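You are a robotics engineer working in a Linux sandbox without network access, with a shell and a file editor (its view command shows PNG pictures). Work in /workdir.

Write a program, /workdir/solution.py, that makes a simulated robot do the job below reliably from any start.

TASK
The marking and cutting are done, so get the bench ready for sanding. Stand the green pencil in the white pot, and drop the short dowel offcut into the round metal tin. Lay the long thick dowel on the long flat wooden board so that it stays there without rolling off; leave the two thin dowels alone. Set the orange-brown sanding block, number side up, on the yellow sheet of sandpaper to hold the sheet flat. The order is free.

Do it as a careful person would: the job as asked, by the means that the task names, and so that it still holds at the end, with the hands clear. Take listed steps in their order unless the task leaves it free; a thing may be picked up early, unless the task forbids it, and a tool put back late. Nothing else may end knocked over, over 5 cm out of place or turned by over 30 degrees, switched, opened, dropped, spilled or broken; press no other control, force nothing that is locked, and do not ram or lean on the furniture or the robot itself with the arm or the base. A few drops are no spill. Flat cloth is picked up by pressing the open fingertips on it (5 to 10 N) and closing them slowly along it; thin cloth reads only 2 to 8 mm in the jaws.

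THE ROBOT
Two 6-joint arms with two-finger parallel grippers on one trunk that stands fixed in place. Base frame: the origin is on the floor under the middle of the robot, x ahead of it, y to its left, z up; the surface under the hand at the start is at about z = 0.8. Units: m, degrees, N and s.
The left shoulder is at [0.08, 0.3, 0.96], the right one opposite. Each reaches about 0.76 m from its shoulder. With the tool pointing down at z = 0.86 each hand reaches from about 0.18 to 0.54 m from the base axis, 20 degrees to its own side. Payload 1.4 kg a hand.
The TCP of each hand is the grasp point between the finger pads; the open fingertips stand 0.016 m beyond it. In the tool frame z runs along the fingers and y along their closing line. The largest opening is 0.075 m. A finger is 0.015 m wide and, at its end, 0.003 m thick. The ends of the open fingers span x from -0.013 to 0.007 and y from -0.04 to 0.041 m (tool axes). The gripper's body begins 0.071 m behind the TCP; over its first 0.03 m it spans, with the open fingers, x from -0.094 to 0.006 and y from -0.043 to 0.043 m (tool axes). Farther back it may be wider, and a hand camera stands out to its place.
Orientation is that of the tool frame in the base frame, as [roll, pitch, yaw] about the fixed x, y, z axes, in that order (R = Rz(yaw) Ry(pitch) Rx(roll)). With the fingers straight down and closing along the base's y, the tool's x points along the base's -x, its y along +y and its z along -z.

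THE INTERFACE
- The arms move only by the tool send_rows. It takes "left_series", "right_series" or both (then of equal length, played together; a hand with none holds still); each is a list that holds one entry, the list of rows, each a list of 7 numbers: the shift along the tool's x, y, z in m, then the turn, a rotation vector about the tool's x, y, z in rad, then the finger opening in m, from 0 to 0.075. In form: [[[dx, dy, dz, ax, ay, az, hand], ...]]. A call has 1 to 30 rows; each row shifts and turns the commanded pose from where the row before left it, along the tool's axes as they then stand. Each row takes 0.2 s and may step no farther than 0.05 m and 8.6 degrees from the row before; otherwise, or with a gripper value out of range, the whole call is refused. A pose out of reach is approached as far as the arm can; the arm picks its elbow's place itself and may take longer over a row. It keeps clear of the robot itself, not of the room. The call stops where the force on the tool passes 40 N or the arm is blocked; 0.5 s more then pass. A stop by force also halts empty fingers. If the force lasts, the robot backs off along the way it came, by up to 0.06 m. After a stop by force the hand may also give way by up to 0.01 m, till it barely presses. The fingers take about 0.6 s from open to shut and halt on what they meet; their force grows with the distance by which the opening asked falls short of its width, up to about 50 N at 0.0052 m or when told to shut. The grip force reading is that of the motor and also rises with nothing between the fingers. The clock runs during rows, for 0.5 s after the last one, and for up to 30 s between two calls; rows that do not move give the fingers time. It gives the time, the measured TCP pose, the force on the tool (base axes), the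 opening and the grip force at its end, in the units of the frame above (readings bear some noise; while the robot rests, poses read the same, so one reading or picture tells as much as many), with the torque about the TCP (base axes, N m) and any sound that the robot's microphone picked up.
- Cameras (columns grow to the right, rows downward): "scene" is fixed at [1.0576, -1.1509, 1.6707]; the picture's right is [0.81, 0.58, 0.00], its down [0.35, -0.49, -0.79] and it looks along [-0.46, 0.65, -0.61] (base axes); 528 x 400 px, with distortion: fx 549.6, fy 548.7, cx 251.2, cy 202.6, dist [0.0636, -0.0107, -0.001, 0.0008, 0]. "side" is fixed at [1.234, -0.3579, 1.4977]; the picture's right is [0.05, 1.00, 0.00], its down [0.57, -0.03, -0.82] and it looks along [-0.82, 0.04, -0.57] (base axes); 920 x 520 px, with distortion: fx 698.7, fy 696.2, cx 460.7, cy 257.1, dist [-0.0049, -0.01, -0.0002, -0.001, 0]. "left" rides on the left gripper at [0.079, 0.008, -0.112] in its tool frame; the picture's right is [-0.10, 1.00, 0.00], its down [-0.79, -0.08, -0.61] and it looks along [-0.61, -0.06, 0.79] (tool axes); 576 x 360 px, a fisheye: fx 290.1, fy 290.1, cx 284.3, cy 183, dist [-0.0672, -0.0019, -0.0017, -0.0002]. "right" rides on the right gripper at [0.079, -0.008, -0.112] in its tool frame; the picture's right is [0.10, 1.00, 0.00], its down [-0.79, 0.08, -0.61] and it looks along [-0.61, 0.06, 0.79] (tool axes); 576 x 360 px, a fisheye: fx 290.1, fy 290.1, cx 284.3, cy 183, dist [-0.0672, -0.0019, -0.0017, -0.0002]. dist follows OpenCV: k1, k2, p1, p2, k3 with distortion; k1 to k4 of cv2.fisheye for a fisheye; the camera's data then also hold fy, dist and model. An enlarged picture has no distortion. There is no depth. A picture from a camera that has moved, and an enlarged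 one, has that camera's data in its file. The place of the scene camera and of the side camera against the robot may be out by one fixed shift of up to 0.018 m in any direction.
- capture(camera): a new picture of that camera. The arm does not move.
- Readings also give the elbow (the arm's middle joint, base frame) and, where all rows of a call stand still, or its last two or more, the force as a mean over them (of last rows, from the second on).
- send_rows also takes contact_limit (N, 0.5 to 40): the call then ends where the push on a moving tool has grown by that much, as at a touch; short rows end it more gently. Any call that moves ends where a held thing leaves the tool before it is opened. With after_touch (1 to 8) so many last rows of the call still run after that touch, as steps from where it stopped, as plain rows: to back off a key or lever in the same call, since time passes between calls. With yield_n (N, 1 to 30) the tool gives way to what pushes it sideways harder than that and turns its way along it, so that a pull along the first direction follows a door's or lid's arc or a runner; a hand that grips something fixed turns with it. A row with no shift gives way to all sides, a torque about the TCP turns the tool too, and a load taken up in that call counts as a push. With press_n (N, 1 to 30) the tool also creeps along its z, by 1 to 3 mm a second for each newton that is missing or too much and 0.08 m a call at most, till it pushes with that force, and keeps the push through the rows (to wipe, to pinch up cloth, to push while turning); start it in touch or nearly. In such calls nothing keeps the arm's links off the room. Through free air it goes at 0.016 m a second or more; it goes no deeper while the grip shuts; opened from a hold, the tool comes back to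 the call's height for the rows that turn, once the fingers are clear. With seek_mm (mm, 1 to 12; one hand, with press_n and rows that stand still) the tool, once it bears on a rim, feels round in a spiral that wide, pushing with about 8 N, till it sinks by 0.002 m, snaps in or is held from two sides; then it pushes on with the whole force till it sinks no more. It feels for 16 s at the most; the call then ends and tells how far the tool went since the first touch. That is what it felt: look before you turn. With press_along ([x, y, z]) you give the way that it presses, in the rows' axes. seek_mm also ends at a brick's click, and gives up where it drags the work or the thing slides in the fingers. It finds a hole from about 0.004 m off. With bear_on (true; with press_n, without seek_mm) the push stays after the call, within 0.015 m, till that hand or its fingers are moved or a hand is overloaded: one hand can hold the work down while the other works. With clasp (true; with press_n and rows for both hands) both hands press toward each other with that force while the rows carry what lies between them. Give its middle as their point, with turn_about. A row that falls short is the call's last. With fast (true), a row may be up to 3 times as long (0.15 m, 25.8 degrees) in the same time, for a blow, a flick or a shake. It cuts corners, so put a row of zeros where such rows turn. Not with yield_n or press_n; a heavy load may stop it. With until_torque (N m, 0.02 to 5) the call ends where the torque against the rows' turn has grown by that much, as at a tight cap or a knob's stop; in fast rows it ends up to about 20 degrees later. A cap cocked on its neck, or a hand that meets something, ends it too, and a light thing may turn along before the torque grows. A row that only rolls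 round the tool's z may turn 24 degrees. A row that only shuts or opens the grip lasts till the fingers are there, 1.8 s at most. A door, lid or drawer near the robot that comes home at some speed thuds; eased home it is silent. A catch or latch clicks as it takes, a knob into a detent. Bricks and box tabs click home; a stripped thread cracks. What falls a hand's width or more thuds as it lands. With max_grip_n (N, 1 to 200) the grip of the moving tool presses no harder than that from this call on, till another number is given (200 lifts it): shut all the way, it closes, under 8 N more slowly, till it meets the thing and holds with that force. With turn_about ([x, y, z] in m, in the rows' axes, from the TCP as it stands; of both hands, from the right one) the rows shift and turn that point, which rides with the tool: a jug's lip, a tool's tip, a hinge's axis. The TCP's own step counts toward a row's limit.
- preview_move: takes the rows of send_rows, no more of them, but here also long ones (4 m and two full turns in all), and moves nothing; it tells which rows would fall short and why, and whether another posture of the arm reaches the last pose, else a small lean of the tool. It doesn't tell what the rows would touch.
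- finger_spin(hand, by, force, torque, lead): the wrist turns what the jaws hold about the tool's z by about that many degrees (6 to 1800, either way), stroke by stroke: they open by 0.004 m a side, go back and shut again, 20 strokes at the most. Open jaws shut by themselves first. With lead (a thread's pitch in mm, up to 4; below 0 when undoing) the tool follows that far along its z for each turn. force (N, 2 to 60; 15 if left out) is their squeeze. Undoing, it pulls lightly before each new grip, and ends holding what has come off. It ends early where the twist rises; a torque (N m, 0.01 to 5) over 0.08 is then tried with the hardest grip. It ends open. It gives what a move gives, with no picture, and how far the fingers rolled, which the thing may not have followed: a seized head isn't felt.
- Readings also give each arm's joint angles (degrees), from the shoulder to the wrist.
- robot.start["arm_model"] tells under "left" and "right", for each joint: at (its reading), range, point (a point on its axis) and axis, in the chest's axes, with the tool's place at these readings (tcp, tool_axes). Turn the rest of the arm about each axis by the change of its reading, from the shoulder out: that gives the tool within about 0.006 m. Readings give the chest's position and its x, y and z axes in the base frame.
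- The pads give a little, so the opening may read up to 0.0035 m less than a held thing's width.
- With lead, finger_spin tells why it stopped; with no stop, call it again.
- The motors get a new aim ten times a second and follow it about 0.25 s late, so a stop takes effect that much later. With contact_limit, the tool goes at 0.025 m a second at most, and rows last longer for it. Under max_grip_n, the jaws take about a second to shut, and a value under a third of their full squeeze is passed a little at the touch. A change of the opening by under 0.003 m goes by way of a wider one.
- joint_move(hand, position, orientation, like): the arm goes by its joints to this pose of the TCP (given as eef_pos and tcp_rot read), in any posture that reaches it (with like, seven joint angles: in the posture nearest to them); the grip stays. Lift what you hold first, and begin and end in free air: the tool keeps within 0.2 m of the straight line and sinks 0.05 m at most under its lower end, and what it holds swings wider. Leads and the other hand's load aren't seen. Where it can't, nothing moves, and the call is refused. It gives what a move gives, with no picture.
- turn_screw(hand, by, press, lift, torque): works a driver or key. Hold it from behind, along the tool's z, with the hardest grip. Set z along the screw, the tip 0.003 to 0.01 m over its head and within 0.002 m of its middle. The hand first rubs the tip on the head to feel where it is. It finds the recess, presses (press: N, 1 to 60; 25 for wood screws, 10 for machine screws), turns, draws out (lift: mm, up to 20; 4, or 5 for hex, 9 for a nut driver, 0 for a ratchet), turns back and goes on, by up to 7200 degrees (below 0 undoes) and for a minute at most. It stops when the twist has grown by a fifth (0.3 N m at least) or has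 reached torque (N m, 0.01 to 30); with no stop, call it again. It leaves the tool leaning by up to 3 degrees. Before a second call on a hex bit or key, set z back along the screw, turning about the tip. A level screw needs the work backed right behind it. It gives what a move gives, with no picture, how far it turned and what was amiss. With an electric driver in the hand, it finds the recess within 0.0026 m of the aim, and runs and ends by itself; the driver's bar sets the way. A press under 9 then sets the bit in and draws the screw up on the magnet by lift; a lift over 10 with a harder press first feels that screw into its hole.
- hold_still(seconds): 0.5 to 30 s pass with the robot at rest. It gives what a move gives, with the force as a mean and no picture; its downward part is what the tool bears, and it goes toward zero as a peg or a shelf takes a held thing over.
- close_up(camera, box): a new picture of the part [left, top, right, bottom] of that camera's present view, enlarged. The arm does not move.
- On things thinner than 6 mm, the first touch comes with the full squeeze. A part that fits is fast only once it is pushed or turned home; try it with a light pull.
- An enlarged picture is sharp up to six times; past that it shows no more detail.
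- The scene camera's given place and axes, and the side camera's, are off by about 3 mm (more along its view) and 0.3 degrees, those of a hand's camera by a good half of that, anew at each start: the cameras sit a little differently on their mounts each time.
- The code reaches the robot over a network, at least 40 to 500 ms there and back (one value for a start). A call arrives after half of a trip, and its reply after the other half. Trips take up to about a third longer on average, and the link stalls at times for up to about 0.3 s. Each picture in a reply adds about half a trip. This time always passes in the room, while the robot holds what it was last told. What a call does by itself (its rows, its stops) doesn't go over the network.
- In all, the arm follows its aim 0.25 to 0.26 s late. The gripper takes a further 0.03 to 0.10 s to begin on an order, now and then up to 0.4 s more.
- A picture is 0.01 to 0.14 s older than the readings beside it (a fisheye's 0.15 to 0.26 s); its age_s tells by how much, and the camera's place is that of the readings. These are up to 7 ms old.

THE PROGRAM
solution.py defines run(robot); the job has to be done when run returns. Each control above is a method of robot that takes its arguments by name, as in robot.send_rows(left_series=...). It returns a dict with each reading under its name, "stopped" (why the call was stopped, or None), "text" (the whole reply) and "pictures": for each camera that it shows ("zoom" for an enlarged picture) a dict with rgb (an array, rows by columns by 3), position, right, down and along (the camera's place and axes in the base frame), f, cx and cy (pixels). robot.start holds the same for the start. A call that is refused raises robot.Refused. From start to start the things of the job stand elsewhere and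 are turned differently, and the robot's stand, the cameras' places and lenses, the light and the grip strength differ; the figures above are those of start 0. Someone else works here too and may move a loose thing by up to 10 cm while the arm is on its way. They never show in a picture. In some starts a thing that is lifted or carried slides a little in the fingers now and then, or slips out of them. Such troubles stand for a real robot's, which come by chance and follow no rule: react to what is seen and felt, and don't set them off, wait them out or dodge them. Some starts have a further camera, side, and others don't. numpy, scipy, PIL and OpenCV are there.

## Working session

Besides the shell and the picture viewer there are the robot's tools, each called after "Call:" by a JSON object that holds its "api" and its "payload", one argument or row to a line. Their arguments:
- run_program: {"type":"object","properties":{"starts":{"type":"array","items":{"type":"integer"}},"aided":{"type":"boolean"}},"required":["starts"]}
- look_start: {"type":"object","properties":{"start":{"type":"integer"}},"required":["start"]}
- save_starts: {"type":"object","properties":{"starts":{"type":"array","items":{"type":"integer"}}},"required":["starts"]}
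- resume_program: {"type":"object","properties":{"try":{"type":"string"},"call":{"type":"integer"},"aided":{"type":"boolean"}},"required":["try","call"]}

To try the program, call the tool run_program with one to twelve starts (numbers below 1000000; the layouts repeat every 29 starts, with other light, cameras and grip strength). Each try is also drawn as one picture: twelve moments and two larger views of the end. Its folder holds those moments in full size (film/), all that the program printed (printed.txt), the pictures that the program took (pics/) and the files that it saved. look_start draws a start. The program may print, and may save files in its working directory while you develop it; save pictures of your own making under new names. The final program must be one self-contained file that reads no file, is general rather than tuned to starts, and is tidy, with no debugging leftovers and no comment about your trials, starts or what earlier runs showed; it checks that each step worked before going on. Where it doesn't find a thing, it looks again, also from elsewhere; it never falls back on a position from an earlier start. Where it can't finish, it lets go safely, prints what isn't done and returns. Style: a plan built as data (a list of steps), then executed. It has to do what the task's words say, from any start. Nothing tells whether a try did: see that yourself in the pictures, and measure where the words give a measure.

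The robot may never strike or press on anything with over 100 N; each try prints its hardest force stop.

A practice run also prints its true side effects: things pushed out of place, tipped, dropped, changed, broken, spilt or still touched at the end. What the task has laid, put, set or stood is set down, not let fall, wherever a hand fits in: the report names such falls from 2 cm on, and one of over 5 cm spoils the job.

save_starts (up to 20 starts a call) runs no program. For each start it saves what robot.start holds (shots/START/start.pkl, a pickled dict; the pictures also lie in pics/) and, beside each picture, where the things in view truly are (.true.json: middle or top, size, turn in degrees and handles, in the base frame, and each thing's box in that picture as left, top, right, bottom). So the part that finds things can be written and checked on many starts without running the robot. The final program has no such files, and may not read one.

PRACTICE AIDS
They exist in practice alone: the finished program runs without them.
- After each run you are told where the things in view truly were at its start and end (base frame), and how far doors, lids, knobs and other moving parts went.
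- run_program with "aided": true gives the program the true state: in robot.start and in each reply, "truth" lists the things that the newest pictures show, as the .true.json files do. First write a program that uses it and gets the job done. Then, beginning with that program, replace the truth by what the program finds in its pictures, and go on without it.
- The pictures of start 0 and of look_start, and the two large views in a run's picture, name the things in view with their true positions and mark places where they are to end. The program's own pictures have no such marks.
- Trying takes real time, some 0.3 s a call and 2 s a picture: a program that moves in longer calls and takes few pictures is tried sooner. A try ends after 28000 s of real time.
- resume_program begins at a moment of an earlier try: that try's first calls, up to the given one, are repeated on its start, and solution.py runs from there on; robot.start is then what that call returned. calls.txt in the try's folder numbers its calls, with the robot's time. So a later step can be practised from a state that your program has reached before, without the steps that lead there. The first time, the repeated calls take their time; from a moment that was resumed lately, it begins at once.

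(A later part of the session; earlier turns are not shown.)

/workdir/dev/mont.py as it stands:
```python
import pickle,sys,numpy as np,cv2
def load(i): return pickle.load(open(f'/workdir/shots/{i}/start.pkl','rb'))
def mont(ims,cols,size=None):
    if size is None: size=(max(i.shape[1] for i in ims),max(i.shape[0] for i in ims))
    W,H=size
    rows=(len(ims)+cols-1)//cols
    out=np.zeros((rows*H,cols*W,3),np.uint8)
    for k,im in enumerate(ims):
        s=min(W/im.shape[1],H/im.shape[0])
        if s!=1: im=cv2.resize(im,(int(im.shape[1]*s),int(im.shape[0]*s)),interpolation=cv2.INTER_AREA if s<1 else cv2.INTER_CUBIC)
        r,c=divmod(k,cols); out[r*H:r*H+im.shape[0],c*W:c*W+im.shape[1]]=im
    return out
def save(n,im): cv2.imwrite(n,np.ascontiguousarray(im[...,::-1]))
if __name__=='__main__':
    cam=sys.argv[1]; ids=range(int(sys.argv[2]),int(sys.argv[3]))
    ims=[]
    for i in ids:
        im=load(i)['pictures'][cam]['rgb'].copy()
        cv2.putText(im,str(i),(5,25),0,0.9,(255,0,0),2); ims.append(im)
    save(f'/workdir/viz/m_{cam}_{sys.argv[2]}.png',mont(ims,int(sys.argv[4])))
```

```bash
cd /workdir; cat parts/60_rig.py; cat dev/debug.py
```

```text
# ---------------------------------------------------------------- moving and looking

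class Trouble(Exception):
    """An attempt cannot go on as planned."""


FRICTION = np.radians([0.16, 0.58, 0.2, 0.1, 0.15, 0.15])  # how far a moving joint trails its command
PRESSING = 0.018  # a command this far ahead of the tool means that something is in the way


def read_pose(hand, joints):
    """The tool pose that the robot reports at these joint readings."""
    return Pose(SHOULDER[hand]) @ link_poses(joints)[5] @ TOOL_AT_ZERO


def resample(postures, marks, wanted):
    return np.stack([np.interp(wanted, marks, column) for column in postures.T], -1)


class Rig:
    """The robot, driven by where its tools truly are."""

    def __init__(self, robot):
        self.robot, self.world = robot, World()
        self.fixed_cameras = [camera for camera in ("scene", "side") if camera in robot.start["pictures"]]
        self.note(robot.start)
        self.aims, self.openings = dict(self.world.joints), dict.fromkeys(HANDS, OPEN)
        self.drags = dict.fromkeys(HANDS, np.zeros(6))  # the way that each joint last moved

    def note(self, reply):
        for hand in HANDS:
            turned = Rotation.from_euler("xyz", reply[f"{hand}_tcp_rot"], degrees=True)
            tool = Pose(reply[f"{hand}_eef_pos"] - SHOULDER[hand], turned.as_matrix())
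            self.world.move_arm(hand, joints_for(tool), reply[f"{hand}_width"])

    def send(self, aims):
        """Command each named hand's postures, one a row and in step, with the present openings."""
        rows = {hand: np.vstack([self.aims[hand], postures]) for hand, postures in aims.items()}
        steps = np.max([np.diff(way_along(read_pose(hand, rows[hand]))) for hand in rows], axis=0)
        marks = np.r_[0, np.cumsum(np.ceil(steps / 0.042))]
        for first in range(0, int(marks[-1]), 30):
            wanted = np.arange(first, min(first + 30, marks[-1]) + 1)
            self.play({hand: resample(rows[hand], marks, wanted) for hand in rows})

    def play(self, rows, **options):
        """One call of the robot; a stop or a lost load raises Trouble."""
        series = {}
        for hand, postures in rows.items():
            poses = read_pose(hand, postures)
            steps = poses[:-1].inverse() @ poses[1:]
            openings = np.full(len(steps.p), self.openings[hand])
            series[f"{hand}_series"] = [np.c_[steps.p, rotvec(steps.R), openings].tolist()]
        try:
            reply = self.robot.send_rows(**series, **options)
        except self.robot.Refused as refusal:
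            raise Trouble(f"a move was refused ({refusal})") from refusal
        self.note(reply)
        stopped = reply["stopped"] or next((key for key in reply if "out of reach" in key), None)
        for hand, postures in rows.items():
            self.aims[hand] = postures[-1]
            if stopped:
                self.aims[hand], self.drags[hand] = self.world.joints[hand], np.zeros(6)
            load = self.world.loads[hand]
            if load and not self.holds(hand, load[0]):
                self.world.lose_track(self.world.lose_hold(hand))
                raise Trouble(f"the {load[0]} slipped out of the fingers")
        if stopped:
            raise Trouble(stopped)

    def follow(self, hand, path, speed, keep_bias, friction=FRICTION):
        """Move through close-set postures, starting and ending gently, with the command ahead by the friction.

        What the command is ahead beyond that is kept or let fade."""
        way = way_along(read_pose(hand, path))
        count = int(np.ceil(1.3 * way[-1] / (0.2 * speed)))
        pace = np.minimum(1.6 * np.sin((np.arange(count) + 0.5) / count * np.pi), 1)
        parts = np.cumsum(pace) / pace.sum()
        rows = resample(path, way, parts * way[-1])
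        last, drag, aims = self.world.joints[hand], self.drags[hand], []
        bias = self.aims[hand] - last - friction * drag
        for row, part in zip(rows, parts):
            drag, last = np.clip(drag + (row - last) / np.radians(0.2), -1, 1), row
            aims.append(row + friction * drag + bias * (1 if keep_bias else 1 - part))
        self.drags[hand] = drag
        self.send({hand: np.clip(aims + aims[-1:], JOINT_LOW, JOINT_HIGH)})

    def travel(self, hand, goal):
        """Go to a posture by a free way."""
        for _ in range(2):
            path = route(self.world, hand, goal, max(self.world.widths[hand], self.openings[hand]))
            if path is None:
                raise Trouble(f"there is no free way for the {hand} hand")
            self.follow(hand, path, 0.12 if self.world.loads[hand] else 0.17, keep_bias=False)
            if np.linalg.norm(self.lead(hand)) < 0.03:
                return
            self.aims[hand] = self.world.joints[hand]

    def glide(self, hand, tool, speed=0.06, friction=FRICTION):
        """Go straight to a tool pose."""
        start = self.world.tool(hand)
        line = start.nudged(np.outer(np.linspace(0, 1, 15), tool.minus(start)))
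        self.follow(hand, np.clip(self.world.reach(hand, line), JOINT_LOW, JOINT_HIGH), speed, True, friction)

    def in_step(self, tools):
        """Take both hands through their tool poses together."""
        aims = {hand: self.world.reach(hand, tools[hand]) + self.aims[hand] - self.world.joints[hand] for hand in tools}
        self.send({hand: np.clip(aims[hand], JOINT_LOW, JOINT_HIGH) for hand in aims})

    def shift(self, hand, by, speed=0.06):
        self.glide(hand, self.world.tool(hand).shifted(by), speed)

    def lead(self, hand):
        """How far the command lies ahead of the tool."""
        return read_pose(hand, self.aims[hand]).p - read_pose(hand, self.world.joints[hand]).p

    def settle(self, hand, tool, tolerance, sideways=np.inf):
        """Go straight to a tool pose and work off what is left, but not against a hindrance. Returns the miss.

        Along the closing line the tolerance may be tighter."""
        for boldness in (1, 0.6, 0.4, 0.3, 0.2, 0.2):
            self.glide(hand, tool, 0.04, boldness * FRICTION)
            miss = tool.p - self.world.tool(hand).p
            arrived = np.linalg.norm(miss) < tolerance and abs(miss @ tool.R[:, 1]) < sideways
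            if arrived or self.lead(hand) @ unit(miss) > PRESSING:
                break
        return np.linalg.norm(miss)

    def ease(self, hand):
        """Stop pushing: command the posture that the arm has."""
        self.drags[hand] = np.zeros(6)
        self.send({hand: [self.world.joints[hand]] * 2})

    def withdraw(self, hand):
        """Stop pushing, and draw the hand up and back till it is over the job's things."""
        tool = self.world.tool(hand)
        if tool.p[2] < OVERHEAD_Z - 0.01:
            way = unit(UP - 0.5 * tool.R[:, 2])
            self.ease(hand)
            self.shift(hand, way * min(0.07, (OVERHEAD_Z - tool.p[2]) / way[2]))
            self.travel(hand, overhead(self.world, hand, self.world.tool(hand)))

    def jaws(self, hand, opening, rows=3, force=200):
        self.openings[hand] = float(np.clip(opening, 0, OPEN))
        self.play({hand: np.tile(self.aims[hand], (1 + rows, 1))}, max_grip_n=force)

    def holds(self, hand, name):
        return abs(self.world.widths[hand] - KINDS[name].width + 0.001) < 0.004

    def look(self, camera, wanted=()):
        return self.world.observe(camera, self.robot.capture(camera=camera)["pictures"][camera], wanted)

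    def park(self, *hands):
        for hand in hands:
            if abs(self.world.joints[hand] - PARKED).max() > 0.05:
                self.travel(hand, PARKED)


# ---- development wrapper (not part of the final program)
import pickle as _pickle, time as _time, traceback as _tb
np.set_printoptions(precision=1, suppress=True, linewidth=220)
_NAMES={'pencil':'pencil','pen pot':'pot','dowel end':'offcut','scrap tin':'tin','thick four-spot dowel':'dowel','backer board':'board','coarse sanding block':'block','sandpaper sheet':'sheet'}
_LOG=[];_T=[0];_N=[0]
class _Spy:
    def __init__(s,robot): s._r=robot; s.start=robot.start; s.Refused=robot.Refused; _LOG.append(('start',{},robot.start))
    def __getattr__(s,n):
        f=getattr(s._r,n)
        def g(**k):
            r=f(**k); _N[0]+=1; _LOG.append((n,k,dict(r))); _T[0]=r.get('t',_T[0])
            if r.get('stopped'): print(f'#{_N[0]} STOPPED',r['stopped'])
            for key in r:
                if 'sound' in key or 'reach' in key or 'heard' in key: print(f'#{_N[0]} NOTE',key,r[key])
            return r
        return g
def _show(w,v,label):
    im=v.rgb.copy()
    for n in w.anchors:
        o=w.outline(v,n); off,cl=o.edges(3); g=(cl>.5)&(abs(off)<1.6)
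        for uv,col in((o.pixels[g],(0,255,255)),(o.pixels[~g],(255,0,0))):
            for q in uv: cv2.circle(im,tuple((q*16).astype(int)),10,col,-1,cv2.LINE_AA,4)
    cv2.putText(im,label,(5,22),0,.7,(255,255,0),2); return im
_look=Rig.look
def _dlook(s,camera,*a,**k):
    w=s.world; before=_pickle.dumps((w.mean,w.cov,{n:(p.p,p.R) for n,p in w.anchors.items()},dict(w.joints),dict(w.widths),dict(w.bench_shades),dict(w.inside),{h:l and (l[0],l[1].p,l[1].R) for h,l in w.loads.items()},set(w.astray),{n:[[(p.p,p.R,m) for p,m in s] for s in S] for n,S in w.sightings.items()},1))
    P0={n:w.pose(n) for n in w.anchors}; t=_time.process_time(); v=_look(s,camera,*a,**k)
    for n in v.moved:
        if n in P0 and _N[0]>20 and apart(n,P0[n],w.pose(n))>.012: print(f'#{_N[0]} JUMP {camera} {n} {apart(n,P0[n],w.pose(n))*1e3:.0f}',w.holder(n) or '')
    _LOG.append(('look',dict(camera=camera,args=a,call=_N[0]),before))
    o=f'#{_N[0]} t{_T[0]:.0f} {camera} {_time.process_time()-t:.1f}s '+''.join(str(min(9,int(v.support[n]*10))) if v.share.get(n,0)>.1 else '-' for n in KINDS)+f' moved {v.moved}'
    T={_NAMES[t['name']]:np.array(t['centre']) for t in _LOG[-2][2].get('truth',[]) if t['name'] in _NAMES}
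    d={n:(w.pose(n).p-T[n])*1e3 for n in T if w.knows(n)}
    if len(d)>=5 or not hasattr(s,'_off'): s._off=np.median(list(d.values()),0)*(1,1,0) if d else np.zeros(3)
    o+=''.join(f' {n}{e-s._off}' for n,e in d.items() if np.linalg.norm(e-s._off)>5)
    for h,l in w.loads.items():
        if l: g=l[1].inverse(); o+=f' | {l[0]} in hand {g.p*1e3} ax {np.degrees(np.arctan2(g.R[2,0],abs(g.R[0,0]))):.0f} w {w.widths[h]*1e3:.1f}'
    print(o,v.doubted-v.seen or ''); cv2.imwrite(f'v{_N[0]:03d}.jpg',_show(w,v,f'{_N[0]} {camera}')[...,::-1]); return v
Rig.look=_dlook
_FIRST=[];_glide=Rig.glide
def _dglide(s,hand,*a,**k): _glide(s,hand,*a,**k); _FIRST.append(s.world.tool(hand).p)
Rig.glide=_dglide
_travel=Rig.travel
def _dtravel(s,hand,goal):
    _travel(s,hand,goal); print(f'#{_N[0]} travel {hand} to {s.world.tool(hand,goal).p*1e3} err {(s.world.tool(hand).p-s.world.tool(hand,goal).p)*1e3}')
Rig.travel=_dtravel
_settle=Rig.settle
def _dsettle(s,hand,tool,*a,**k):
    _FIRST.clear(); n=_N[0]; m=_settle(s,hand,tool,*a,**k); r=_LOG[-1][2]
    print(f'#{_N[0]} settle x{_N[0]-n} to {tool.p*1e3} err {(s.world.tool(hand).p-tool.p)*1e3} first {(_FIRST[0]-tool.p)*1e3} lead {(read_pose(hand,s.aims[hand]).p-read_pose(hand,s.world.joints[hand]).p)*1e3} F {np.array(r[hand+"_force"])}'); return m
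Rig.settle=_dsettle
_lower=lower
def lower(rig,hand,tool,back):
    n=_N[0]; _lower(rig,hand,tool,back); print(f'#{_N[0]} lower x{_N[0]-n} err {(rig.world.tool(hand).p-tool.p)*1e3}')
_jaws=Rig.jaws
def _djaws(s,hand,opening,*a,**k):
    p=s.world.tool(hand).p; n=_N[0]; _jaws(s,hand,opening,*a,**k); r=_LOG[-1][2]
    if n==_N[0]: return
    print(f'#{_N[0]} jaws {opening*1e3:.0f} -> {s.world.widths[hand]*1e3:.1f} grip {r[hand+"_grasp_force"]} moved {(s.world.tool(hand).p-p)*1e3}')
Rig.jaws=_djaws
_ci=close_in
def close_in(rig,name,*a,**k):
    r=_ci(rig,name,*a,**k)
    if not r: print(f'{_N[0]} backed off',name)
    return r
_gl=glance
def glance(rig,*a):
    r=_gl(rig,*a)
    if r: print(f'{_N[0]} amiss',r)
    return r
for _nm in ('slide','put_back','find'):
    def _wrap(f,nm):
        def g(rig,*a): print(f'#{_N[0]} {nm}' if nm=='find' else f'{_N[0]} {nm}',[x for x in a if isinstance(x,(str,np.ndarray))]); return f(rig,*a)
        return g
    globals()[_nm]=_wrap(globals()[_nm],_nm)
_pa=World.patch_area
def _dpa(s,v,n,h): a=_pa(s,v,n,h); print(f'#{_N[0]} patch {n} {a*1e6:.0f}'); return a
World.patch_area=_dpa
def _chk(f):
    def g(rig):
        n=_N[0]; r=f(rig); print(('#' if r and _N[0]-n<9 else '')+f'{_N[0]} check {f.__name__} {r} in {_N[0]-n} calls'); return r
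    return g
PLAN=[s._replace(check=_chk(s.check)) for s in PLAN]
_run=run
def run(robot):
    import io,contextlib
    buf=io.StringIO()
    with contextlib.redirect_stdout(buf):
        try: _run(_Spy(robot))
        except Exception: print('TROUBLE CRASH',_tb.format_exc())
    open('trace.txt','w').write(buf.getvalue())
    print('\n'.join(l[:200] for l in buf.getvalue().splitlines() if not l.startswith('#') or 'STOPPED' in l or 'JUMP' in l))
    _pickle.dump(_LOG,open('log.pkl','wb'))
```

```bash
cd /workdir; cat parts/70_job.py
```

```text
# ---------------------------------------------------------------- finding things

LOOKOUTS = {"right": np.radians([(0, 13, -5, 74, 0, 0), (-22, 36, -34, 76, 0, 0), (21, 30, -23, 73, 0, -25)]),
            "left": np.radians([(-24, 31, -28, 79, 0, 0), (-35, 35, -25, 68, 0, 25)])}


def survey(rig):
    """Look the bench over with every camera, which also tells how the arms truly stand."""
    world = rig.world
    for hand in HANDS:
        rig.shift(hand, UP * 0.1, 0.15)
        rig.follow(hand, between(world.joints[hand], PARKED), 0.17, keep_bias=False)
    for camera in itertools.chain(rig.fixed_cameras, tour(rig, reversed(HANDS))):
        sought = [name for name in KINDS if name in world.astray or KINDS[name].long]
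        rig.look(camera, [name for name in sought if camera not in HANDS or name not in BYSTANDERS])


def tour(rig, hands):
    """Take the hands to their lookouts, yielding the camera at each."""
    for hand in hands:
        for lookout in LOOKOUTS[hand]:
            rig.travel(hand, lookout)
            yield hand
        rig.park(hand)


def viewpoints(rig, names):
    """Cameras to seek things with, one after the other; the hands move only as the need arises."""
    world = rig.world
    yield from rig.fixed_cameras
    rig.park(*HANDS)
    yield from rig.fixed_cameras
    for name in filter(world.knows, sorted(names)):
        top = world.pose(name).p + UP * KINDS[name].size[2] / 2
        views = [Choice(cost, hand, tool, back) for hand in HANDS if not world.loads[hand]
                 for cost, tool, back in views_onto(top).ranked(world, hand, OPEN)[:1]]
        if views:
            _, hand, tool, _ = min(views, key=lambda view: view.cost)
            rig.travel(hand, world.reach(hand, tool))
            yield hand
            rig.park(hand)
    yield from tour(rig, HANDS)


def sight(rig, names, cameras):
    """Look till each of the things has been seen; returns those that no camera showed."""
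    unseen = set(names)
    for camera in cameras:
        unseen -= rig.look(camera, [name for name in KINDS if name in unseen]).seen
        if not unseen:
            break
    return unseen


def find(rig, *names):
    """Make sure of where things are now: near their last places first, then anywhere on the bench."""
    for _ in range(2):
        names = sight(rig, names, viewpoints(rig, names))
        if not names:
            return
        for name in names:
            rig.world.lose_track(name)
    raise Trouble(f"the {' and the '.join(sorted(names))} cannot be found")


# ---------------------------------------------------------------- taking and placing

AWKWARD = 7.0  # the cost of a grip from which a thing is better moved first
SQUEEZE = 0.03  # how far the soft arms are sent into a thing to clasp it with a few newtons
LIGHT_GRIP = 8


def glance(rig, hands, name):
    """Look at a thing and at all that a shove could have brought into the hands' way. Returns what is amiss."""
    world = rig.world
    unseen = {name} | {other for other in world.anchors.keys() - {*BYSTANDERS, "sheet"} for hand in hands
                       if not (KINDS[other].long or world.holder(other))
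                       and np.linalg.norm((world.pose(other).p - world.tool(hand).p)[:2]) < 0.22}
    doubted = {name}
    for camera in (*hands, *rig.fixed_cameras):
        if unseen or camera in hands:
            view = rig.look(camera, [name] if camera in hands else [other for other in KINDS if other in unseen])
            unseen, doubted = unseen - view.seen, doubted | view.doubted
    return unseen & doubted


def close_in(rig, name, choices, stages, wary):
    """Bring hands toward the tool poses chosen at a thing, looking round before and after each stage.

    Returns how little the thing has moved since the choice; where too much has changed, backs off and returns None."""
    world, planned, hands = rig.world, rig.world.pose(name), [choice.hand for choice in choices]
    for _, hand, tool, back in choices:
        rig.travel(hand, overhead(world, hand, tool.shifted(back)))
    for part in (*stages, None):
        amiss = {other for other in glance(rig, hands, name) if wary or other == name}
        moved = world.pose(name) @ planned.inverse()
        if amiss or apart(name, world.pose(name), planned) > 0.012 or not all(
                is_free(world, hand, moved @ tool, back, rig.openings[hand], (name, "bench"))
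                for _, hand, tool, back in choices):
            break
        if part is None:
            return moved
        if any(rig.settle(hand, (moved @ tool).shifted(part * back), 0.004) > 0.009 for _, hand, tool, back in choices):
            break
    for hand in hands:
        rig.withdraw(hand)
    if amiss:
        rig.park(*hands)
        find(rig, *amiss)
    return None


def slide(rig, name, clasp):
    """Slide a thing over the bench between both hands' fingertips."""
    world, planned = rig.world, rig.world.pose(name)
    for hand in HANDS:
        rig.jaws(hand, 0.0)
    moved = close_in(rig, name, clasp.pokes.values(), (1.0, 0.5, 0.0), True)
    if moved:
        squeeze = np.r_[np.linspace(0, 1, 8), np.ones(len(clasp.motion.p)), np.linspace(1, 0, 8)] * SQUEEZE
        motion = moved @ clasp.motion[np.clip(np.arange(len(squeeze)) - 8, 0, len(clasp.motion.p) - 1)]
        rig.in_step({hand: motion @ poke.tool.shifted(np.outer(squeeze, clasp.faces[hand].R[:, 0]))
                     for hand, poke in clasp.pokes.items()})
        world.put(name, motion[-1] @ planned)
        for hand in HANDS:
            rig.shift(hand, 0.06 * unit(UP - world.tool(hand).R[:, 2]))
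    rig.park(*HANDS)
    find(rig, name)


def hover(rig, step):
    """Bring an open hand close over the thing, wherever that is moved to meanwhile. Returns the grip to take."""
    world, name, slides = rig.world, step.thing, step.slides
    for attempt in range(5 + slides):
        choice = choose_grip(world, step)
        clasp = slides and (choice is None or choice.cost > AWKWARD) and choose_clasp(world, step, choice)
        if clasp:
            slide(rig, name, clasp)
            slides -= 1
        elif choice:
            rig.park(other_hand(choice.hand))
            rig.jaws(choice.hand, KINDS[name].opening)
            moved = close_in(rig, name, [choice], (1.0, 0.65), wary=attempt == 0)
            if moved:
                return choice._replace(tool=moved @ choice.tool)
        else:
            raise Trouble(f"the {name} cannot be gripped where it is")
    raise Trouble(f"the hand does not get over the {name}")


def pick(rig, step):
    """Take the step's thing and lift it a little. Returns the hand that holds it."""
    world, name = rig.world, step.thing
    find(rig, name, step.target)
    _, hand, tool, back = hover(rig, step)
    for part, tolerance, sideways in ((0.45, 0.004, 0.0015), (0.2, 0.005, 0.002), (0.0, 0.003, 0.002)):
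        if rig.settle(hand, tool.shifted(part * back), tolerance, sideways) > 0.009:
            raise Trouble(f"the fingers do not get down round the {name}")
    rig.jaws(hand, 0.0, 5)
    if not rig.holds(hand, name):
        raise Trouble(f"the fingers missed the {name}")
    tool = world.tool(hand)
    world.put(name, world.pose(name).shifted(-tool.R[:, 1] * tool.into(world.pose(name).p)[1]))
    world.origins[name] = world.pose(name)
    world.take_hold(hand, name)
    rig.ease(hand)
    rig.shift(hand, 0.035 * unit(back))
    rig.look(hand)
    if step.target in HOLLOW:
        rig.travel(hand, overhead(world, hand, world.tool(hand)))
    return hand


def place(rig, step, hand):
    """Bring the held thing to its target, wherever that is moved to meanwhile, and let go of it there."""
    world, name, target, sought = rig.world, step.thing, step.target, False
    for _ in range(6):
        choice = choose_spot(world, step, hand, world.loads[hand][1])
        if choice is None:
            raise Trouble(f"the {target} cannot be reached with the {name}")
        goal = world.pose(target).inverse() @ choice.tool @ world.loads[hand][1].inverse()
        rig.travel(hand, world.reach(hand, choice.tool.shifted(choice.back)))
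        amiss = glance(rig, [hand], target)
        if amiss and not sought:
            find(rig, *amiss)
            sought = True
            continue
        for camera in rig.fixed_cameras if step.swivels else ():
            rig.look(camera, [name])
        planned = world.pose(target)
        tool = planned @ goal @ world.loads[hand][1]
        if np.linalg.norm(tool.minus(choice.tool) * (1, 1, 1, 0.1, 0.1, 0.1)) > 0.008 or not is_free(
                world, hand, tool, choice.back, KINDS[name].width + 0.014, step.rests_on):
            continue
        lower(rig, hand, tool, choice.back)
        sight(rig, [target], (hand, *rig.fixed_cameras))
        if apart(target, world.pose(target), planned) < 0.015:
            return let_go(rig, hand, choice.back, target if target in HOLLOW else None)
        rig.shift(hand, choice.back)
    raise Trouble(f"the {name} cannot be lined up with the {target}")


def lower(rig, hand, tool, back):
    """Ease the held thing down to where it is let go, or till it bears on something just short of there."""
    world, way = rig.world, unit(back)

    def height():
        return (world.tool(hand).p - tool.p) @ way

    rig.settle(hand, tool.shifted(way * min(height(), back @ way)), 0.007)
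    rig.settle(hand, tool.shifted(way * min(height(), 0.014)), 0.009)
    for near_enough in (0.001, 0.002, 0.004, 0.006, 0.008):
        if height() < near_enough or rig.lead(hand) @ way < -PRESSING:
            break
        rig.shift(hand, -way * height(), 0.02)
    if height() > 0.03:
        raise Trouble(f"something is in the way of the {world.loads[hand][0]}")
    rig.ease(hand)


def let_go(rig, hand, back, vessel=None):
    """Slacken the grip, open just enough to keep the thing from rolling, then wider, and draw the hand away."""
    world = rig.world
    rig.jaws(hand, 0.0, 4, LIGHT_GRIP)
    name = world.lose_hold(hand)
    if vessel:
        world.forget(name)
        world.inside[name] = vessel
    rig.jaws(hand, KINDS[name].width + 0.006, 8, LIGHT_GRIP)
    rig.jaws(hand, KINDS[name].width + 0.016, 5)
    rig.shift(hand, 0.08 * unit(back if vessel else UP - 0.7 * world.tool(hand).R[:, 2]))
    rig.look(hand)


def put_back(rig, hand):
    """Set the held thing down on the bench again: where it came from, or else right below."""
    world = rig.world
    name, grip = world.loads[hand]
    spots = onto_bench(world.origins[name], grip).ranked(world, hand, KINDS[name].width + 0.014, (name, grip),
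                                                         ("bench",))
    try:
        for _, tool, back in spots[:1]:
            rig.travel(hand, world.reach(hand, tool.shifted(back)))
            lower(rig, hand, tool, back)
    except Trouble as trouble:
        print(f"While putting the {name} back: {trouble}")
    if world.loads[hand]:
        height = world.pose(name).out(KINDS[name].body.corners)[:, 2].min() - BENCH_Z
        for _ in range(int(height / 0.01)):
            if rig.settle(hand, world.tool(hand).shifted(-UP * 0.01), 0.004) > 0.004:
                break
        world.lose_track(name)
        let_go(rig, hand, UP)


def clear_hands(rig):
    """Put down what is held, draw the hands back from the work and park them."""
    world = rig.world
    for hand in HANDS * 2:
        try:
            if world.loads[hand]:
                put_back(rig, hand)
            elif world.widths[hand] > rig.openings[hand] + 0.002:
                rig.jaws(hand, world.widths[hand] + 0.012)
            rig.withdraw(hand)
            rig.park(hand)
        except Trouble as trouble:
            print(f"While clearing the {hand} hand: {trouble}")


# ---------------------------------------------------------------- the job

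WARM, GREEN, DARK = np.array([1, 0, -1]), np.array([-1, 1, 0]), np.array([-0.25, -0.25, 0])


def shows_patch(rig, name, hue, area):
    """Whether some camera shows such a patch on the thing's top or in its mouth."""
    for camera in viewpoints(rig, [name]):
        view = rig.look(camera, [name])
        if name in view.seen and rig.world.patch_area(view, name, hue) > area:
            return True
    return False


def resting_place(rig, name, support):
    """A thing's pose in its support's frame, or None while it is still moving."""
    world, poses = rig.world, []
    for _ in range(2):
        rig.note(rig.robot.hold_still(seconds=1.5))
        world.lose_track(name)
        find(rig, name, support)
        poses.append(world.pose(support).inverse() @ world.pose(name))
    return poses[1] if apart(name, *poses) < 0.012 else None


def dowel_lies_on_board(rig):
    place, half = resting_place(rig, "dowel", "board"), KINDS["board"].size / 2
    if place is None:
        return False
    ends = place.out(np.outer([-1, 1], (half[0], 0, 0)))
    return abs(place.p[0]) < 0.1 and (abs(ends[:, 1]) < half[1] - 0.012).all() and (ends[:, 2] > half[2]).all()


def block_lies_on_sheet(rig):
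    place = resting_place(rig, "block", "sheet")
    return place is not None and np.hypot(*place.p[:2]) < 0.03 and shows_patch(rig, "block", DARK, 4e-5)


def offcut_is_in_tin(rig):
    return not rig.world.knows("offcut") and shows_patch(rig, "tin", WARM, 6e-5)


def pencil_is_in_pot(rig):
    return not rig.world.knows("pencil") and shows_patch(rig, "pot", GREEN, 6e-5)


Step = namedtuple("Step", "words thing target grips spots check rests_on swivels slides", defaults=((), False, 0))
PLAN = [
    Step("lay the thick dowel on the board", "dowel", "board", dowel_grips, along_board, dowel_lies_on_board,
         rests_on=("board",)),
    Step("drop the offcut into the tin", "offcut", "tin", offcut_grips, into_tin, offcut_is_in_tin),
    Step("set the sanding block on the sandpaper", "block", "sheet", block_grips, onto_sheet, block_lies_on_sheet,
         rests_on=("bench",), slides=3),
    Step("stand the pencil in the pot", "pencil", "pot", pencil_grips, into_pot, pencil_is_in_pot, swivels=True),
]
ATTEMPTS = 3
ROUNDS = 3


def succeeds(rig, words, action):
    """Run an action that tells whether it worked; after trouble, the hands are cleared."""
    try:
        return action(rig)
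    except Trouble as trouble:
        print(f"While trying to {words}: {trouble}")
        clear_hands(rig)
        return False


def carry_out(rig, step):
    def attempt(rig):
        hand = pick(rig, step)
        place(rig, step, hand)
        rig.park(hand)
        return step.check(rig)

    return any(succeeds(rig, step.words, attempt) for _ in range(ATTEMPTS))


def run(robot):
    rig, left = Rig(robot), PLAN
    succeeds(rig, "look the bench over", survey)
    for _ in range(ROUNDS):
        for step in left:
            carry_out(rig, step)
        left = [step for step in PLAN if not succeeds(rig, step.words, step.check)]
        if not left:
            break
    clear_hands(rig)
    print("Not done: " + "; ".join(step.words for step in left) if left else "The bench is ready for sanding.")
```

```bash
cd /workdir/dev; cat sh.sh; cat t_r.py; ls -d ../runs/019* 2>/dev/null | head -3; ls ..; ./sh.sh 019_start220 125 160 230
```

```text
#!/bin/bash
awk -v a=$2 -v b=$3 '{n=$1; sub(/#/,"",n); n+=0; if(n>0)m=n; if(m>=a&&m<=b)print}' /workdir/runs/$1/trace.txt | cut -c1-${4:-150}
from lib import *
run,c,name=sys.argv[1],int(sys.argv[2]),sys.argv[3]
w,v,pic,e,r=restore(run,c,False); print(e, w.astray)
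_m=World.merit
def m(s,view,n,tm):
    o=_m(s,view,n,tm); P=s.pose(n)
    if n==name: print(n,P.p*1e3,round(heading(P.R[:,0])),'support %.2f merit %.2f share %.2f'%(*o,s.outline(view,n).share),'backing',s.backing(n,P))
    return o
World.merit=m
v=w.observe(e['camera'],pic,*e['args'])
uv,_=v.project(w.pose(name).p); x,y=uv.astype(int); R=int(sys.argv[4]) if len(sys.argv)>4 else 50
x=np.clip(x,R,v.rgb.shape[1]-R);y=np.clip(y,R,v.rgb.shape[0]-R)
crop=lambda a:cv2.resize(a[y-R:y+R,x-R:x+R],(450,450),interpolation=cv2.INTER_NEAREST)
g=lambda a:np.repeat((np.nan_to_num(a,nan=.3)*255).astype(np.uint8)[...,None],3,2)
cv2.imwrite('/workdir/viz/a.png',np.hstack([crop(v.rgb),crop(g(w.tone_map(v,name))),crop(g(v.tones['yellow'])),crop(show(w,v,1,False))])[...,::-1])
../runs/019_start215
../runs/019_start216
../runs/019_start217
dev
parts
parts_v1
parts_v2
parts_v3
parts_v4
pics
runs
shots
solution.py
start0
viz
#125 t213 right 0.6s --9869699-- moved [] block[-6.  1. -0.] 
#126 settle x1 to [ 475.8 -417.7  856. ] err [ 1.4 -0.4  2.1] first [ 1.4 -0.4  2.1] lead [-0.9  0.5 -6.4] F [-3.2  1.5  0.2]
#127 JUMP right pencil 95 
#127 t217 right 0.7s --5659897-- moved ['pencil'] block[-5.9  0.7 -0. ] 
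#130 travel right to [ 471.7 -418.1  935. ] err [ 0.   0.4 -1.2]
130 backed off pencil
#131 jaws 24 -> 24.2 grip 0.2 moved [ 0.  -0.   0.1]
#132 travel right to [ 541.7 -480.4  861.1] err [2.7 0.5 6. ]
#133 t225 right 0.5s --68699-5-- moved [] block[-5.5  0.5 -0. ] 
#135 settle x2 to [ 588.9 -501.   855.4] err [-0.4  0.5 -0.1] first [-4.   0.4 -4.3] lead [-0.5 -1.3 -3.4] F [-7.1  3.1 -0.7]
#136 t231 right 0.6s --6776--4-- moved [] block[-5.6  0.5 -0. ] 
#137 t231 scene 0.7s 9997997999- moved [] block[-5.5  0.4 -0. ] 
#138 settle x1 to [ 592.  -501.1  840.7] err [ 1.9 -0.4  3. ] first [ 1.9 -0.4  3. ] lead [-1.7 -0.7 -6.1] F [ 0.4 -0.6  1. ]
#139 t234 right 0.5s --4765--4-- moved [] block[-5.7  0.4 -0. ] 
#140 t234 scene 0.7s 9997997999- moved [] block[-5.6  0.3 -0. ] 
#141 settle x1 to [ 593.8 -501.   832.3] err [-0.3  0.   1.5] first [-0.3  0.   1.5] lead [-1.5 -0.1 -7.7] F [-1.3 -0.4  0.7]
#142 settle x1 to [ 596.1 -500.8  821.7] err [-2.7  0.9 -3.8] first [-2.7  0.9 -3.8] lead [ 1.3 -0.5 -4.2] F [-6.9  3.9  0.7]
#145 settle x3 to [ 597.9 -500.7  813.3] err [ 0.6 -0.9  4. ] first [ 0.8 -1.1  4.4] lead [ -2.4   3.5 -18.6] F [ 3.3 -3.9  6. ]
#146 jaws 0 -> 6.0 grip 50.3 moved [ 1.2  1.6 -0.2]
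#149 t245 right 0.3s --6786--4-- moved [] block[-5.6  1.6 -0. ] | pencil in hand [ 51.    0.  -14.7] ax 30 w 6.0 
#150 travel right to [ 543.4 -478.1  858.2] err [ 0.9  1.7 -1. ]
#152 travel right to [ 559.4 -580.6 1060.1] err [ 1.9  1.7 -1.8]
#153 t258 right 0.3s --------5-- moved [] pencil[-0.5 -0.1 -5.3] block[-5.4  0.3 -0. ] | pencil in hand [ 51.    0.5 -14.7] ax 30 w 6.0 
#154 t258 scene 0.7s 9997997949- moved [] pencil[-0.6 -0.  -5.2] block[-5.3  0.3 -0. ] | pencil in hand [ 51.    0.5 -14.7] ax 30 w 6.0 
#155 t258 scene 0.6s 9997997949- moved [] pencil[-0.7  0.  -5.1] dowel[ 2.5 -4.3  0. ] block[-5.3  0.3 -0. ] | pencil in hand [ 51.    0.5 -14.7] ax 30 w 6.0 
#156 t258 side 0.7s 999989799-- moved [] pencil[-0.4  0.2 -5.3] block[-5.   0.3 -0. ] | pencil in hand [ 51.    0.8 -14.5] ax 30 w 6.0 
#157 settle x1 to [ 558.6 -581.5 1059.3] err [ 0.5 -0.3 -0.8] first [ 0.5 -0.3 -0.8] lead [-3.3 -2.   0.2] F [ 2.  -0.9  0.8]
#158 settle x1 to [ 516.2 -581.5  954.4] err [-1.1  0.3  1.7] first [-1.1  0.3  1.7] lead [-2.6 -1.4 -5. ] F [0.9 0.9 2.5]
```

```bash
cd /workdir/dev; ./sh.sh 019_start215 100 135 230; cat t_lag.py; cat lib.py
```

```text
#100 t181 right 0.7s --6---6--7- moved [] 
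#102 settle x2 to [547.5  45.5 849.7] err [-1.  -0.8 -2.7] first [2.2 1.6 9.1] lead [-2.5  0.5 -5.5] F [1.5 1.3 2.2]
#103 settle x1 to [551.5  47.9 833.6] err [-2.2 -0.8  0. ] first [-2.2 -0.8  0. ] lead [ 1.3  2.1 -3.1] F [-6.  -4.1  1. ]
#107 settle x4 to [554.8  49.8 820.8] err [-0.2 -0.1 -1.5] first [2.9 1.6 4.5] lead [0.7 1.8 3.5] F [-2.4 -1.1 -0.6]
#108 jaws 0 -> 62.8 grip 58.9 moved [-0.4  0.   1.7]
#111 t196 right 0.2s --6---3--7- moved [] block[ 1.   0.3 23.3] | block in hand [-0.3 -0.   6.7] ax 40 w 62.4 {'block'}
#112 travel right to [ 503.9 -166.   849.2] err [ 0.   0.2 -1.3]
#113 t200 right 0.4s --6--746-8- moved [] block[ 0.2 -1.7 21. ] | block in hand [-0.3 -0.   6.7] ax 40 w 62.4 
#114 settle x1 to [ 503.4 -165.8  848.3] err [-2.2 -0.5 -4.5] first [-2.2 -0.5 -4.5] lead [ 2.9 -0.9  9.3] F [ 3.2  0.5 -2.4]
#116 settle x2 to [ 503.4 -165.8  835.2] err [4.7 0.8 8.9] first [3.5 0.5 9.6] lead [ -8.2  -2.4 -17.8] F [0.  0.2 5.7]
#118 lower x5 err [23.8  5.  21.1]
#119 t208 right 0.4s --6--332-8- moved [] block[-1.1 -0.5 21.9] sheet[73.5 13.4  0.2] | block in hand [-0.3 -0.   6.7] ax 40 w 62.4 {'block', 'sheet', 'tin'}
#120 t208 scene 0.6s 9999994199- moved [] block[-1.1 -0.6 21.9] sheet[78.5 14.4  0.2] | block in hand [-0.3 -0.   6.7] ax 40 w 62.4 {'sheet'}
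#121 t208 side 0.7s 9995896399- moved [] block[-1.2 -0.7 20.9] sheet[83.5 15.2  0.2] | block in hand [ 0.1 -0.   6.9] ax 40 w 62.4 {'sheet'}
#122 jaws 0 -> 63.0 grip 9.8 moved [ 0.1 -0.2  0.1]
#123 jaws 70 -> 70.1 grip 0.1 moved [ 0.1 -0.2 -0. ]
#124 jaws 80 -> 75.0 grip 0.0 moved [0. 0. 0.]
#126 t220 right 0.3s --7--660-9- moved [] sheet[95.4 18.2  0.2] {'sheet'}
#127 travel right to [ 304.9 -306.9 1063.8] err [ 0.8 -1.3 -1.4]
#128 find ['block', 'sheet']
#129 t226 scene 1.2s 9999999199- moved [] sheet[95.4 18.3  0.2] {'sheet'}
#130 t226 side 0.8s 9995899399- moved [] sheet[95.4 18.1  0.2] {'sheet'}
#131 t226 scene 0.7s 9999999199- moved [] sheet[95.4 18.1  0.2] {'sheet'}
#132 t226 side 0.8s 9995899399- moved [] sheet[95.4 18.   0.2] {'sheet'}
#133 travel right to [ 502.5 -123.3  893.4] err [ 1.1 -1.4 -0.8]
#134 t238 right 0.5s 999---6199- moved [] sheet[95.3 17.9  0.2] {'sheet'}
#135 travel right to [ 303.8 -307.8 1064. ] err [ 0.5 -1.1  1.3]
from lib import *
import os
tot=0
for d in sorted(sum((glob.glob('/workdir/runs/'+p+'*') for p in sys.argv[1:]),[])):
    if not os.path.exists(d+'/log.pkl'): continue
    A=pickle.load(open(d+'/log.pkl','rb')); L=[e for e in A if e[0]!='look']; rec=[]; last=None
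    for n,e in enumerate(L):
        r=e[2]
        if 'right_eef_pos' in r: prev,last=last,r
        for h in HANDS:
            if last[h+'_grasp_force']<20: continue
            T=Pose(last[h+'_eef_pos'],Rotation.from_euler('xyz',last[h+'_tcp_rot'],degrees=True).as_matrix())
            for t in r.get('truth',[]):
                nm=NAMES.get(t['name'])
                if nm in('dowel','offcut','block','pencil') and abs(KINDS[nm].width-last[h+'_width']-.001)<.004 and np.linalg.norm(T.p-t['centre'])<.1:
                    rec.append((n,e[0],h,nm,T.into(np.array(t['centre'])),np.array(last[h+'_joint angles'])-prev[h+'_joint angles'],np.array(last[h+'_joint angles']),len(e[1].get(h+'_series',[[]])[0]),last['t']-prev['t']))
    for i,x in enumerate(rec):
        if x[1]!='send_rows' or x[7]<5: continue
        nxt=[y for y in rec[i+1:i+4] if y[3]==x[3] and y[0]>x[0]+1]
        if not nxt: continue
        dv=(x[4]-nxt[0][4])*1e3; tot+=1
        if np.linalg.norm(dv)>6: print(os.path.basename(d)[-12:],x[0],x[2][0],x[3],'dev',dv,'dq',x[5],'q',x[6],'rows',x[7],'dt %.1f'%x[8])
print(tot)
import sys,pickle,json,glob,time
sys.path.insert(0,'/workdir/dev')
for _f in sorted(glob.glob('/workdir/parts/[1-9]*.py')): exec(compile(open(_f).read(),_f,'exec'))
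from mont import load,mont,save
np.set_printoptions(precision=1,suppress=True,linewidth=220)
NAMES={'pencil':'pencil','pen pot':'pot','dowel end':'offcut','scrap tin':'tin','thick four-spot dowel':'dowel','backer board':'board','coarse sanding block':'block','sandpaper sheet':'sheet','thin dowel':'thin dowel','fine sanding block':'grey block'}
def truthposes(T,out=None):
    out={} if out is None else out
    for t in T:
        if t['name']=='backer board top': t=dict(name='backer board',centre=[*t['top'][:2],.819],yaw=t['yaw'])
        n=NAMES.get(t['name'])
        if not n: continue
        y=t.get('yaw')
        if y is None: c=np.array(t['own_corners']); y=heading(c[0]-c[3])
        if n=='thin dowel' and n in out and abs(out[n].p[0]-t['centre'][0])>.01: n='other thin dowel'
        out[n]=flat_pose(*t['centre'],y)
    return out
def starttruth(i):
    out={}
    for c in ['scene','side','left','right']:
        try: truthposes(json.load(open(f'/workdir/shots/{i%29}/pics/000_{c}.true.json'))['things'],out)
        except FileNotFoundError: pass
    return out
def feed(w,r):
    for h in HANDS:
        T=Pose(np.array(r[h+'_eef_pos'])-SHOULDER[h],Rotation.from_euler('xyz',r[h+'_tcp_rot'],degrees=True).as_matrix())
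        w.joints[h]=joints_for(T); w.widths[h]=r[h+'_width']
def show(w,v,S=1,robot=True,label=''):
    im=cv2.resize(v.rgb,None,fx=S,fy=S,interpolation=cv2.INTER_CUBIC)
    def dots(uv,col,r=10):
        for q in (uv+.5)*S-.5: cv2.circle(im,tuple((q*16).astype(int)),r,col,-1,cv2.LINE_AA,4)
    for n in w.anchors:
        o=w.outline(v,n); off,cl=o.edges(3); g=(cl>.5)&(abs(off)<1.6); dots(o.pixels[g],(0,255,255)); dots(o.pixels[~g],(255,0,0))
    if robot:
        for s,P in v.robot_parts:
            X,sp,_=silhouette(s,P,v.pose.p); X=(X[:,None]+np.linspace(-.5,.5,12)[:,None]*sp[:,None]).reshape(-1,3); uv,ok=v.project(X); dots(uv[ok],(255,0,255),5)
    cv2.putText(im,label,(5,22),0,.7,(255,255,0),2)
    return im
def errs(w,T):
    names=[n for n in T if w.knows(n) and 'thin' not in n]
    if not names: return 'nothing'
    d={n:w.pose(n).p-T[n].p for n in names}; m=np.median(list(d.values()),0); o=f'off {m[:2]*1e3} '
    for n in T:
        if not w.knows(n): o+=f'[{n} MISSING] '
        elif n in d:
            e=np.linalg.norm(d[n]-m)*1e3; y=(heading(w.pose(n).R[:,0])-heading(T[n].R[:,0])+90)%180-90 if len(KINDS[n].turns)>1 and n!='offcut' else 0
            o+=f'{n[:3]} {e:.0f}' +(f'/{y:.0f}' if abs(y)>2 else '')+('!!! ' if e>10 or abs(y)>5 else ' ')
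    return o
def restore(run,call,apply=True):
    """World right after (or before) the look whose capture was call number `call`."""
    L=pickle.load(open(glob.glob('/workdir/runs/'+run+'*')[0]+'/log.pkl','rb'))
    for k,e in enumerate(L):
        if e[0]=='look' and e[1]['call']==call: break
    else: raise KeyError(call)
    st=pickle.loads(e[2]); w=World()
    w.mean,w.cov,an,w.joints,w.widths,w.bench_shades,w.inside,lo=st[:8]
    w.astray=st[8] if len(st)>8 else set()
    if len(st)>10: w.sightings={n:[[(Pose(p,R),m) for p,R,m in s] for s in S] for n,S in st[9].items()}
    w.anchors={n:Pose(*p) for n,p in an.items()}; w.loads={h:l and (l[0],Pose(l[1],l[2])) for h,l in lo.items()}
    cam=e[1]['camera']; pic=L[k-1][2]['pictures'][cam]
    v=w.observe(cam,pic,*e[1]['args']) if apply else None
    return w,v,pic,e[1],L[k-1][2]
```

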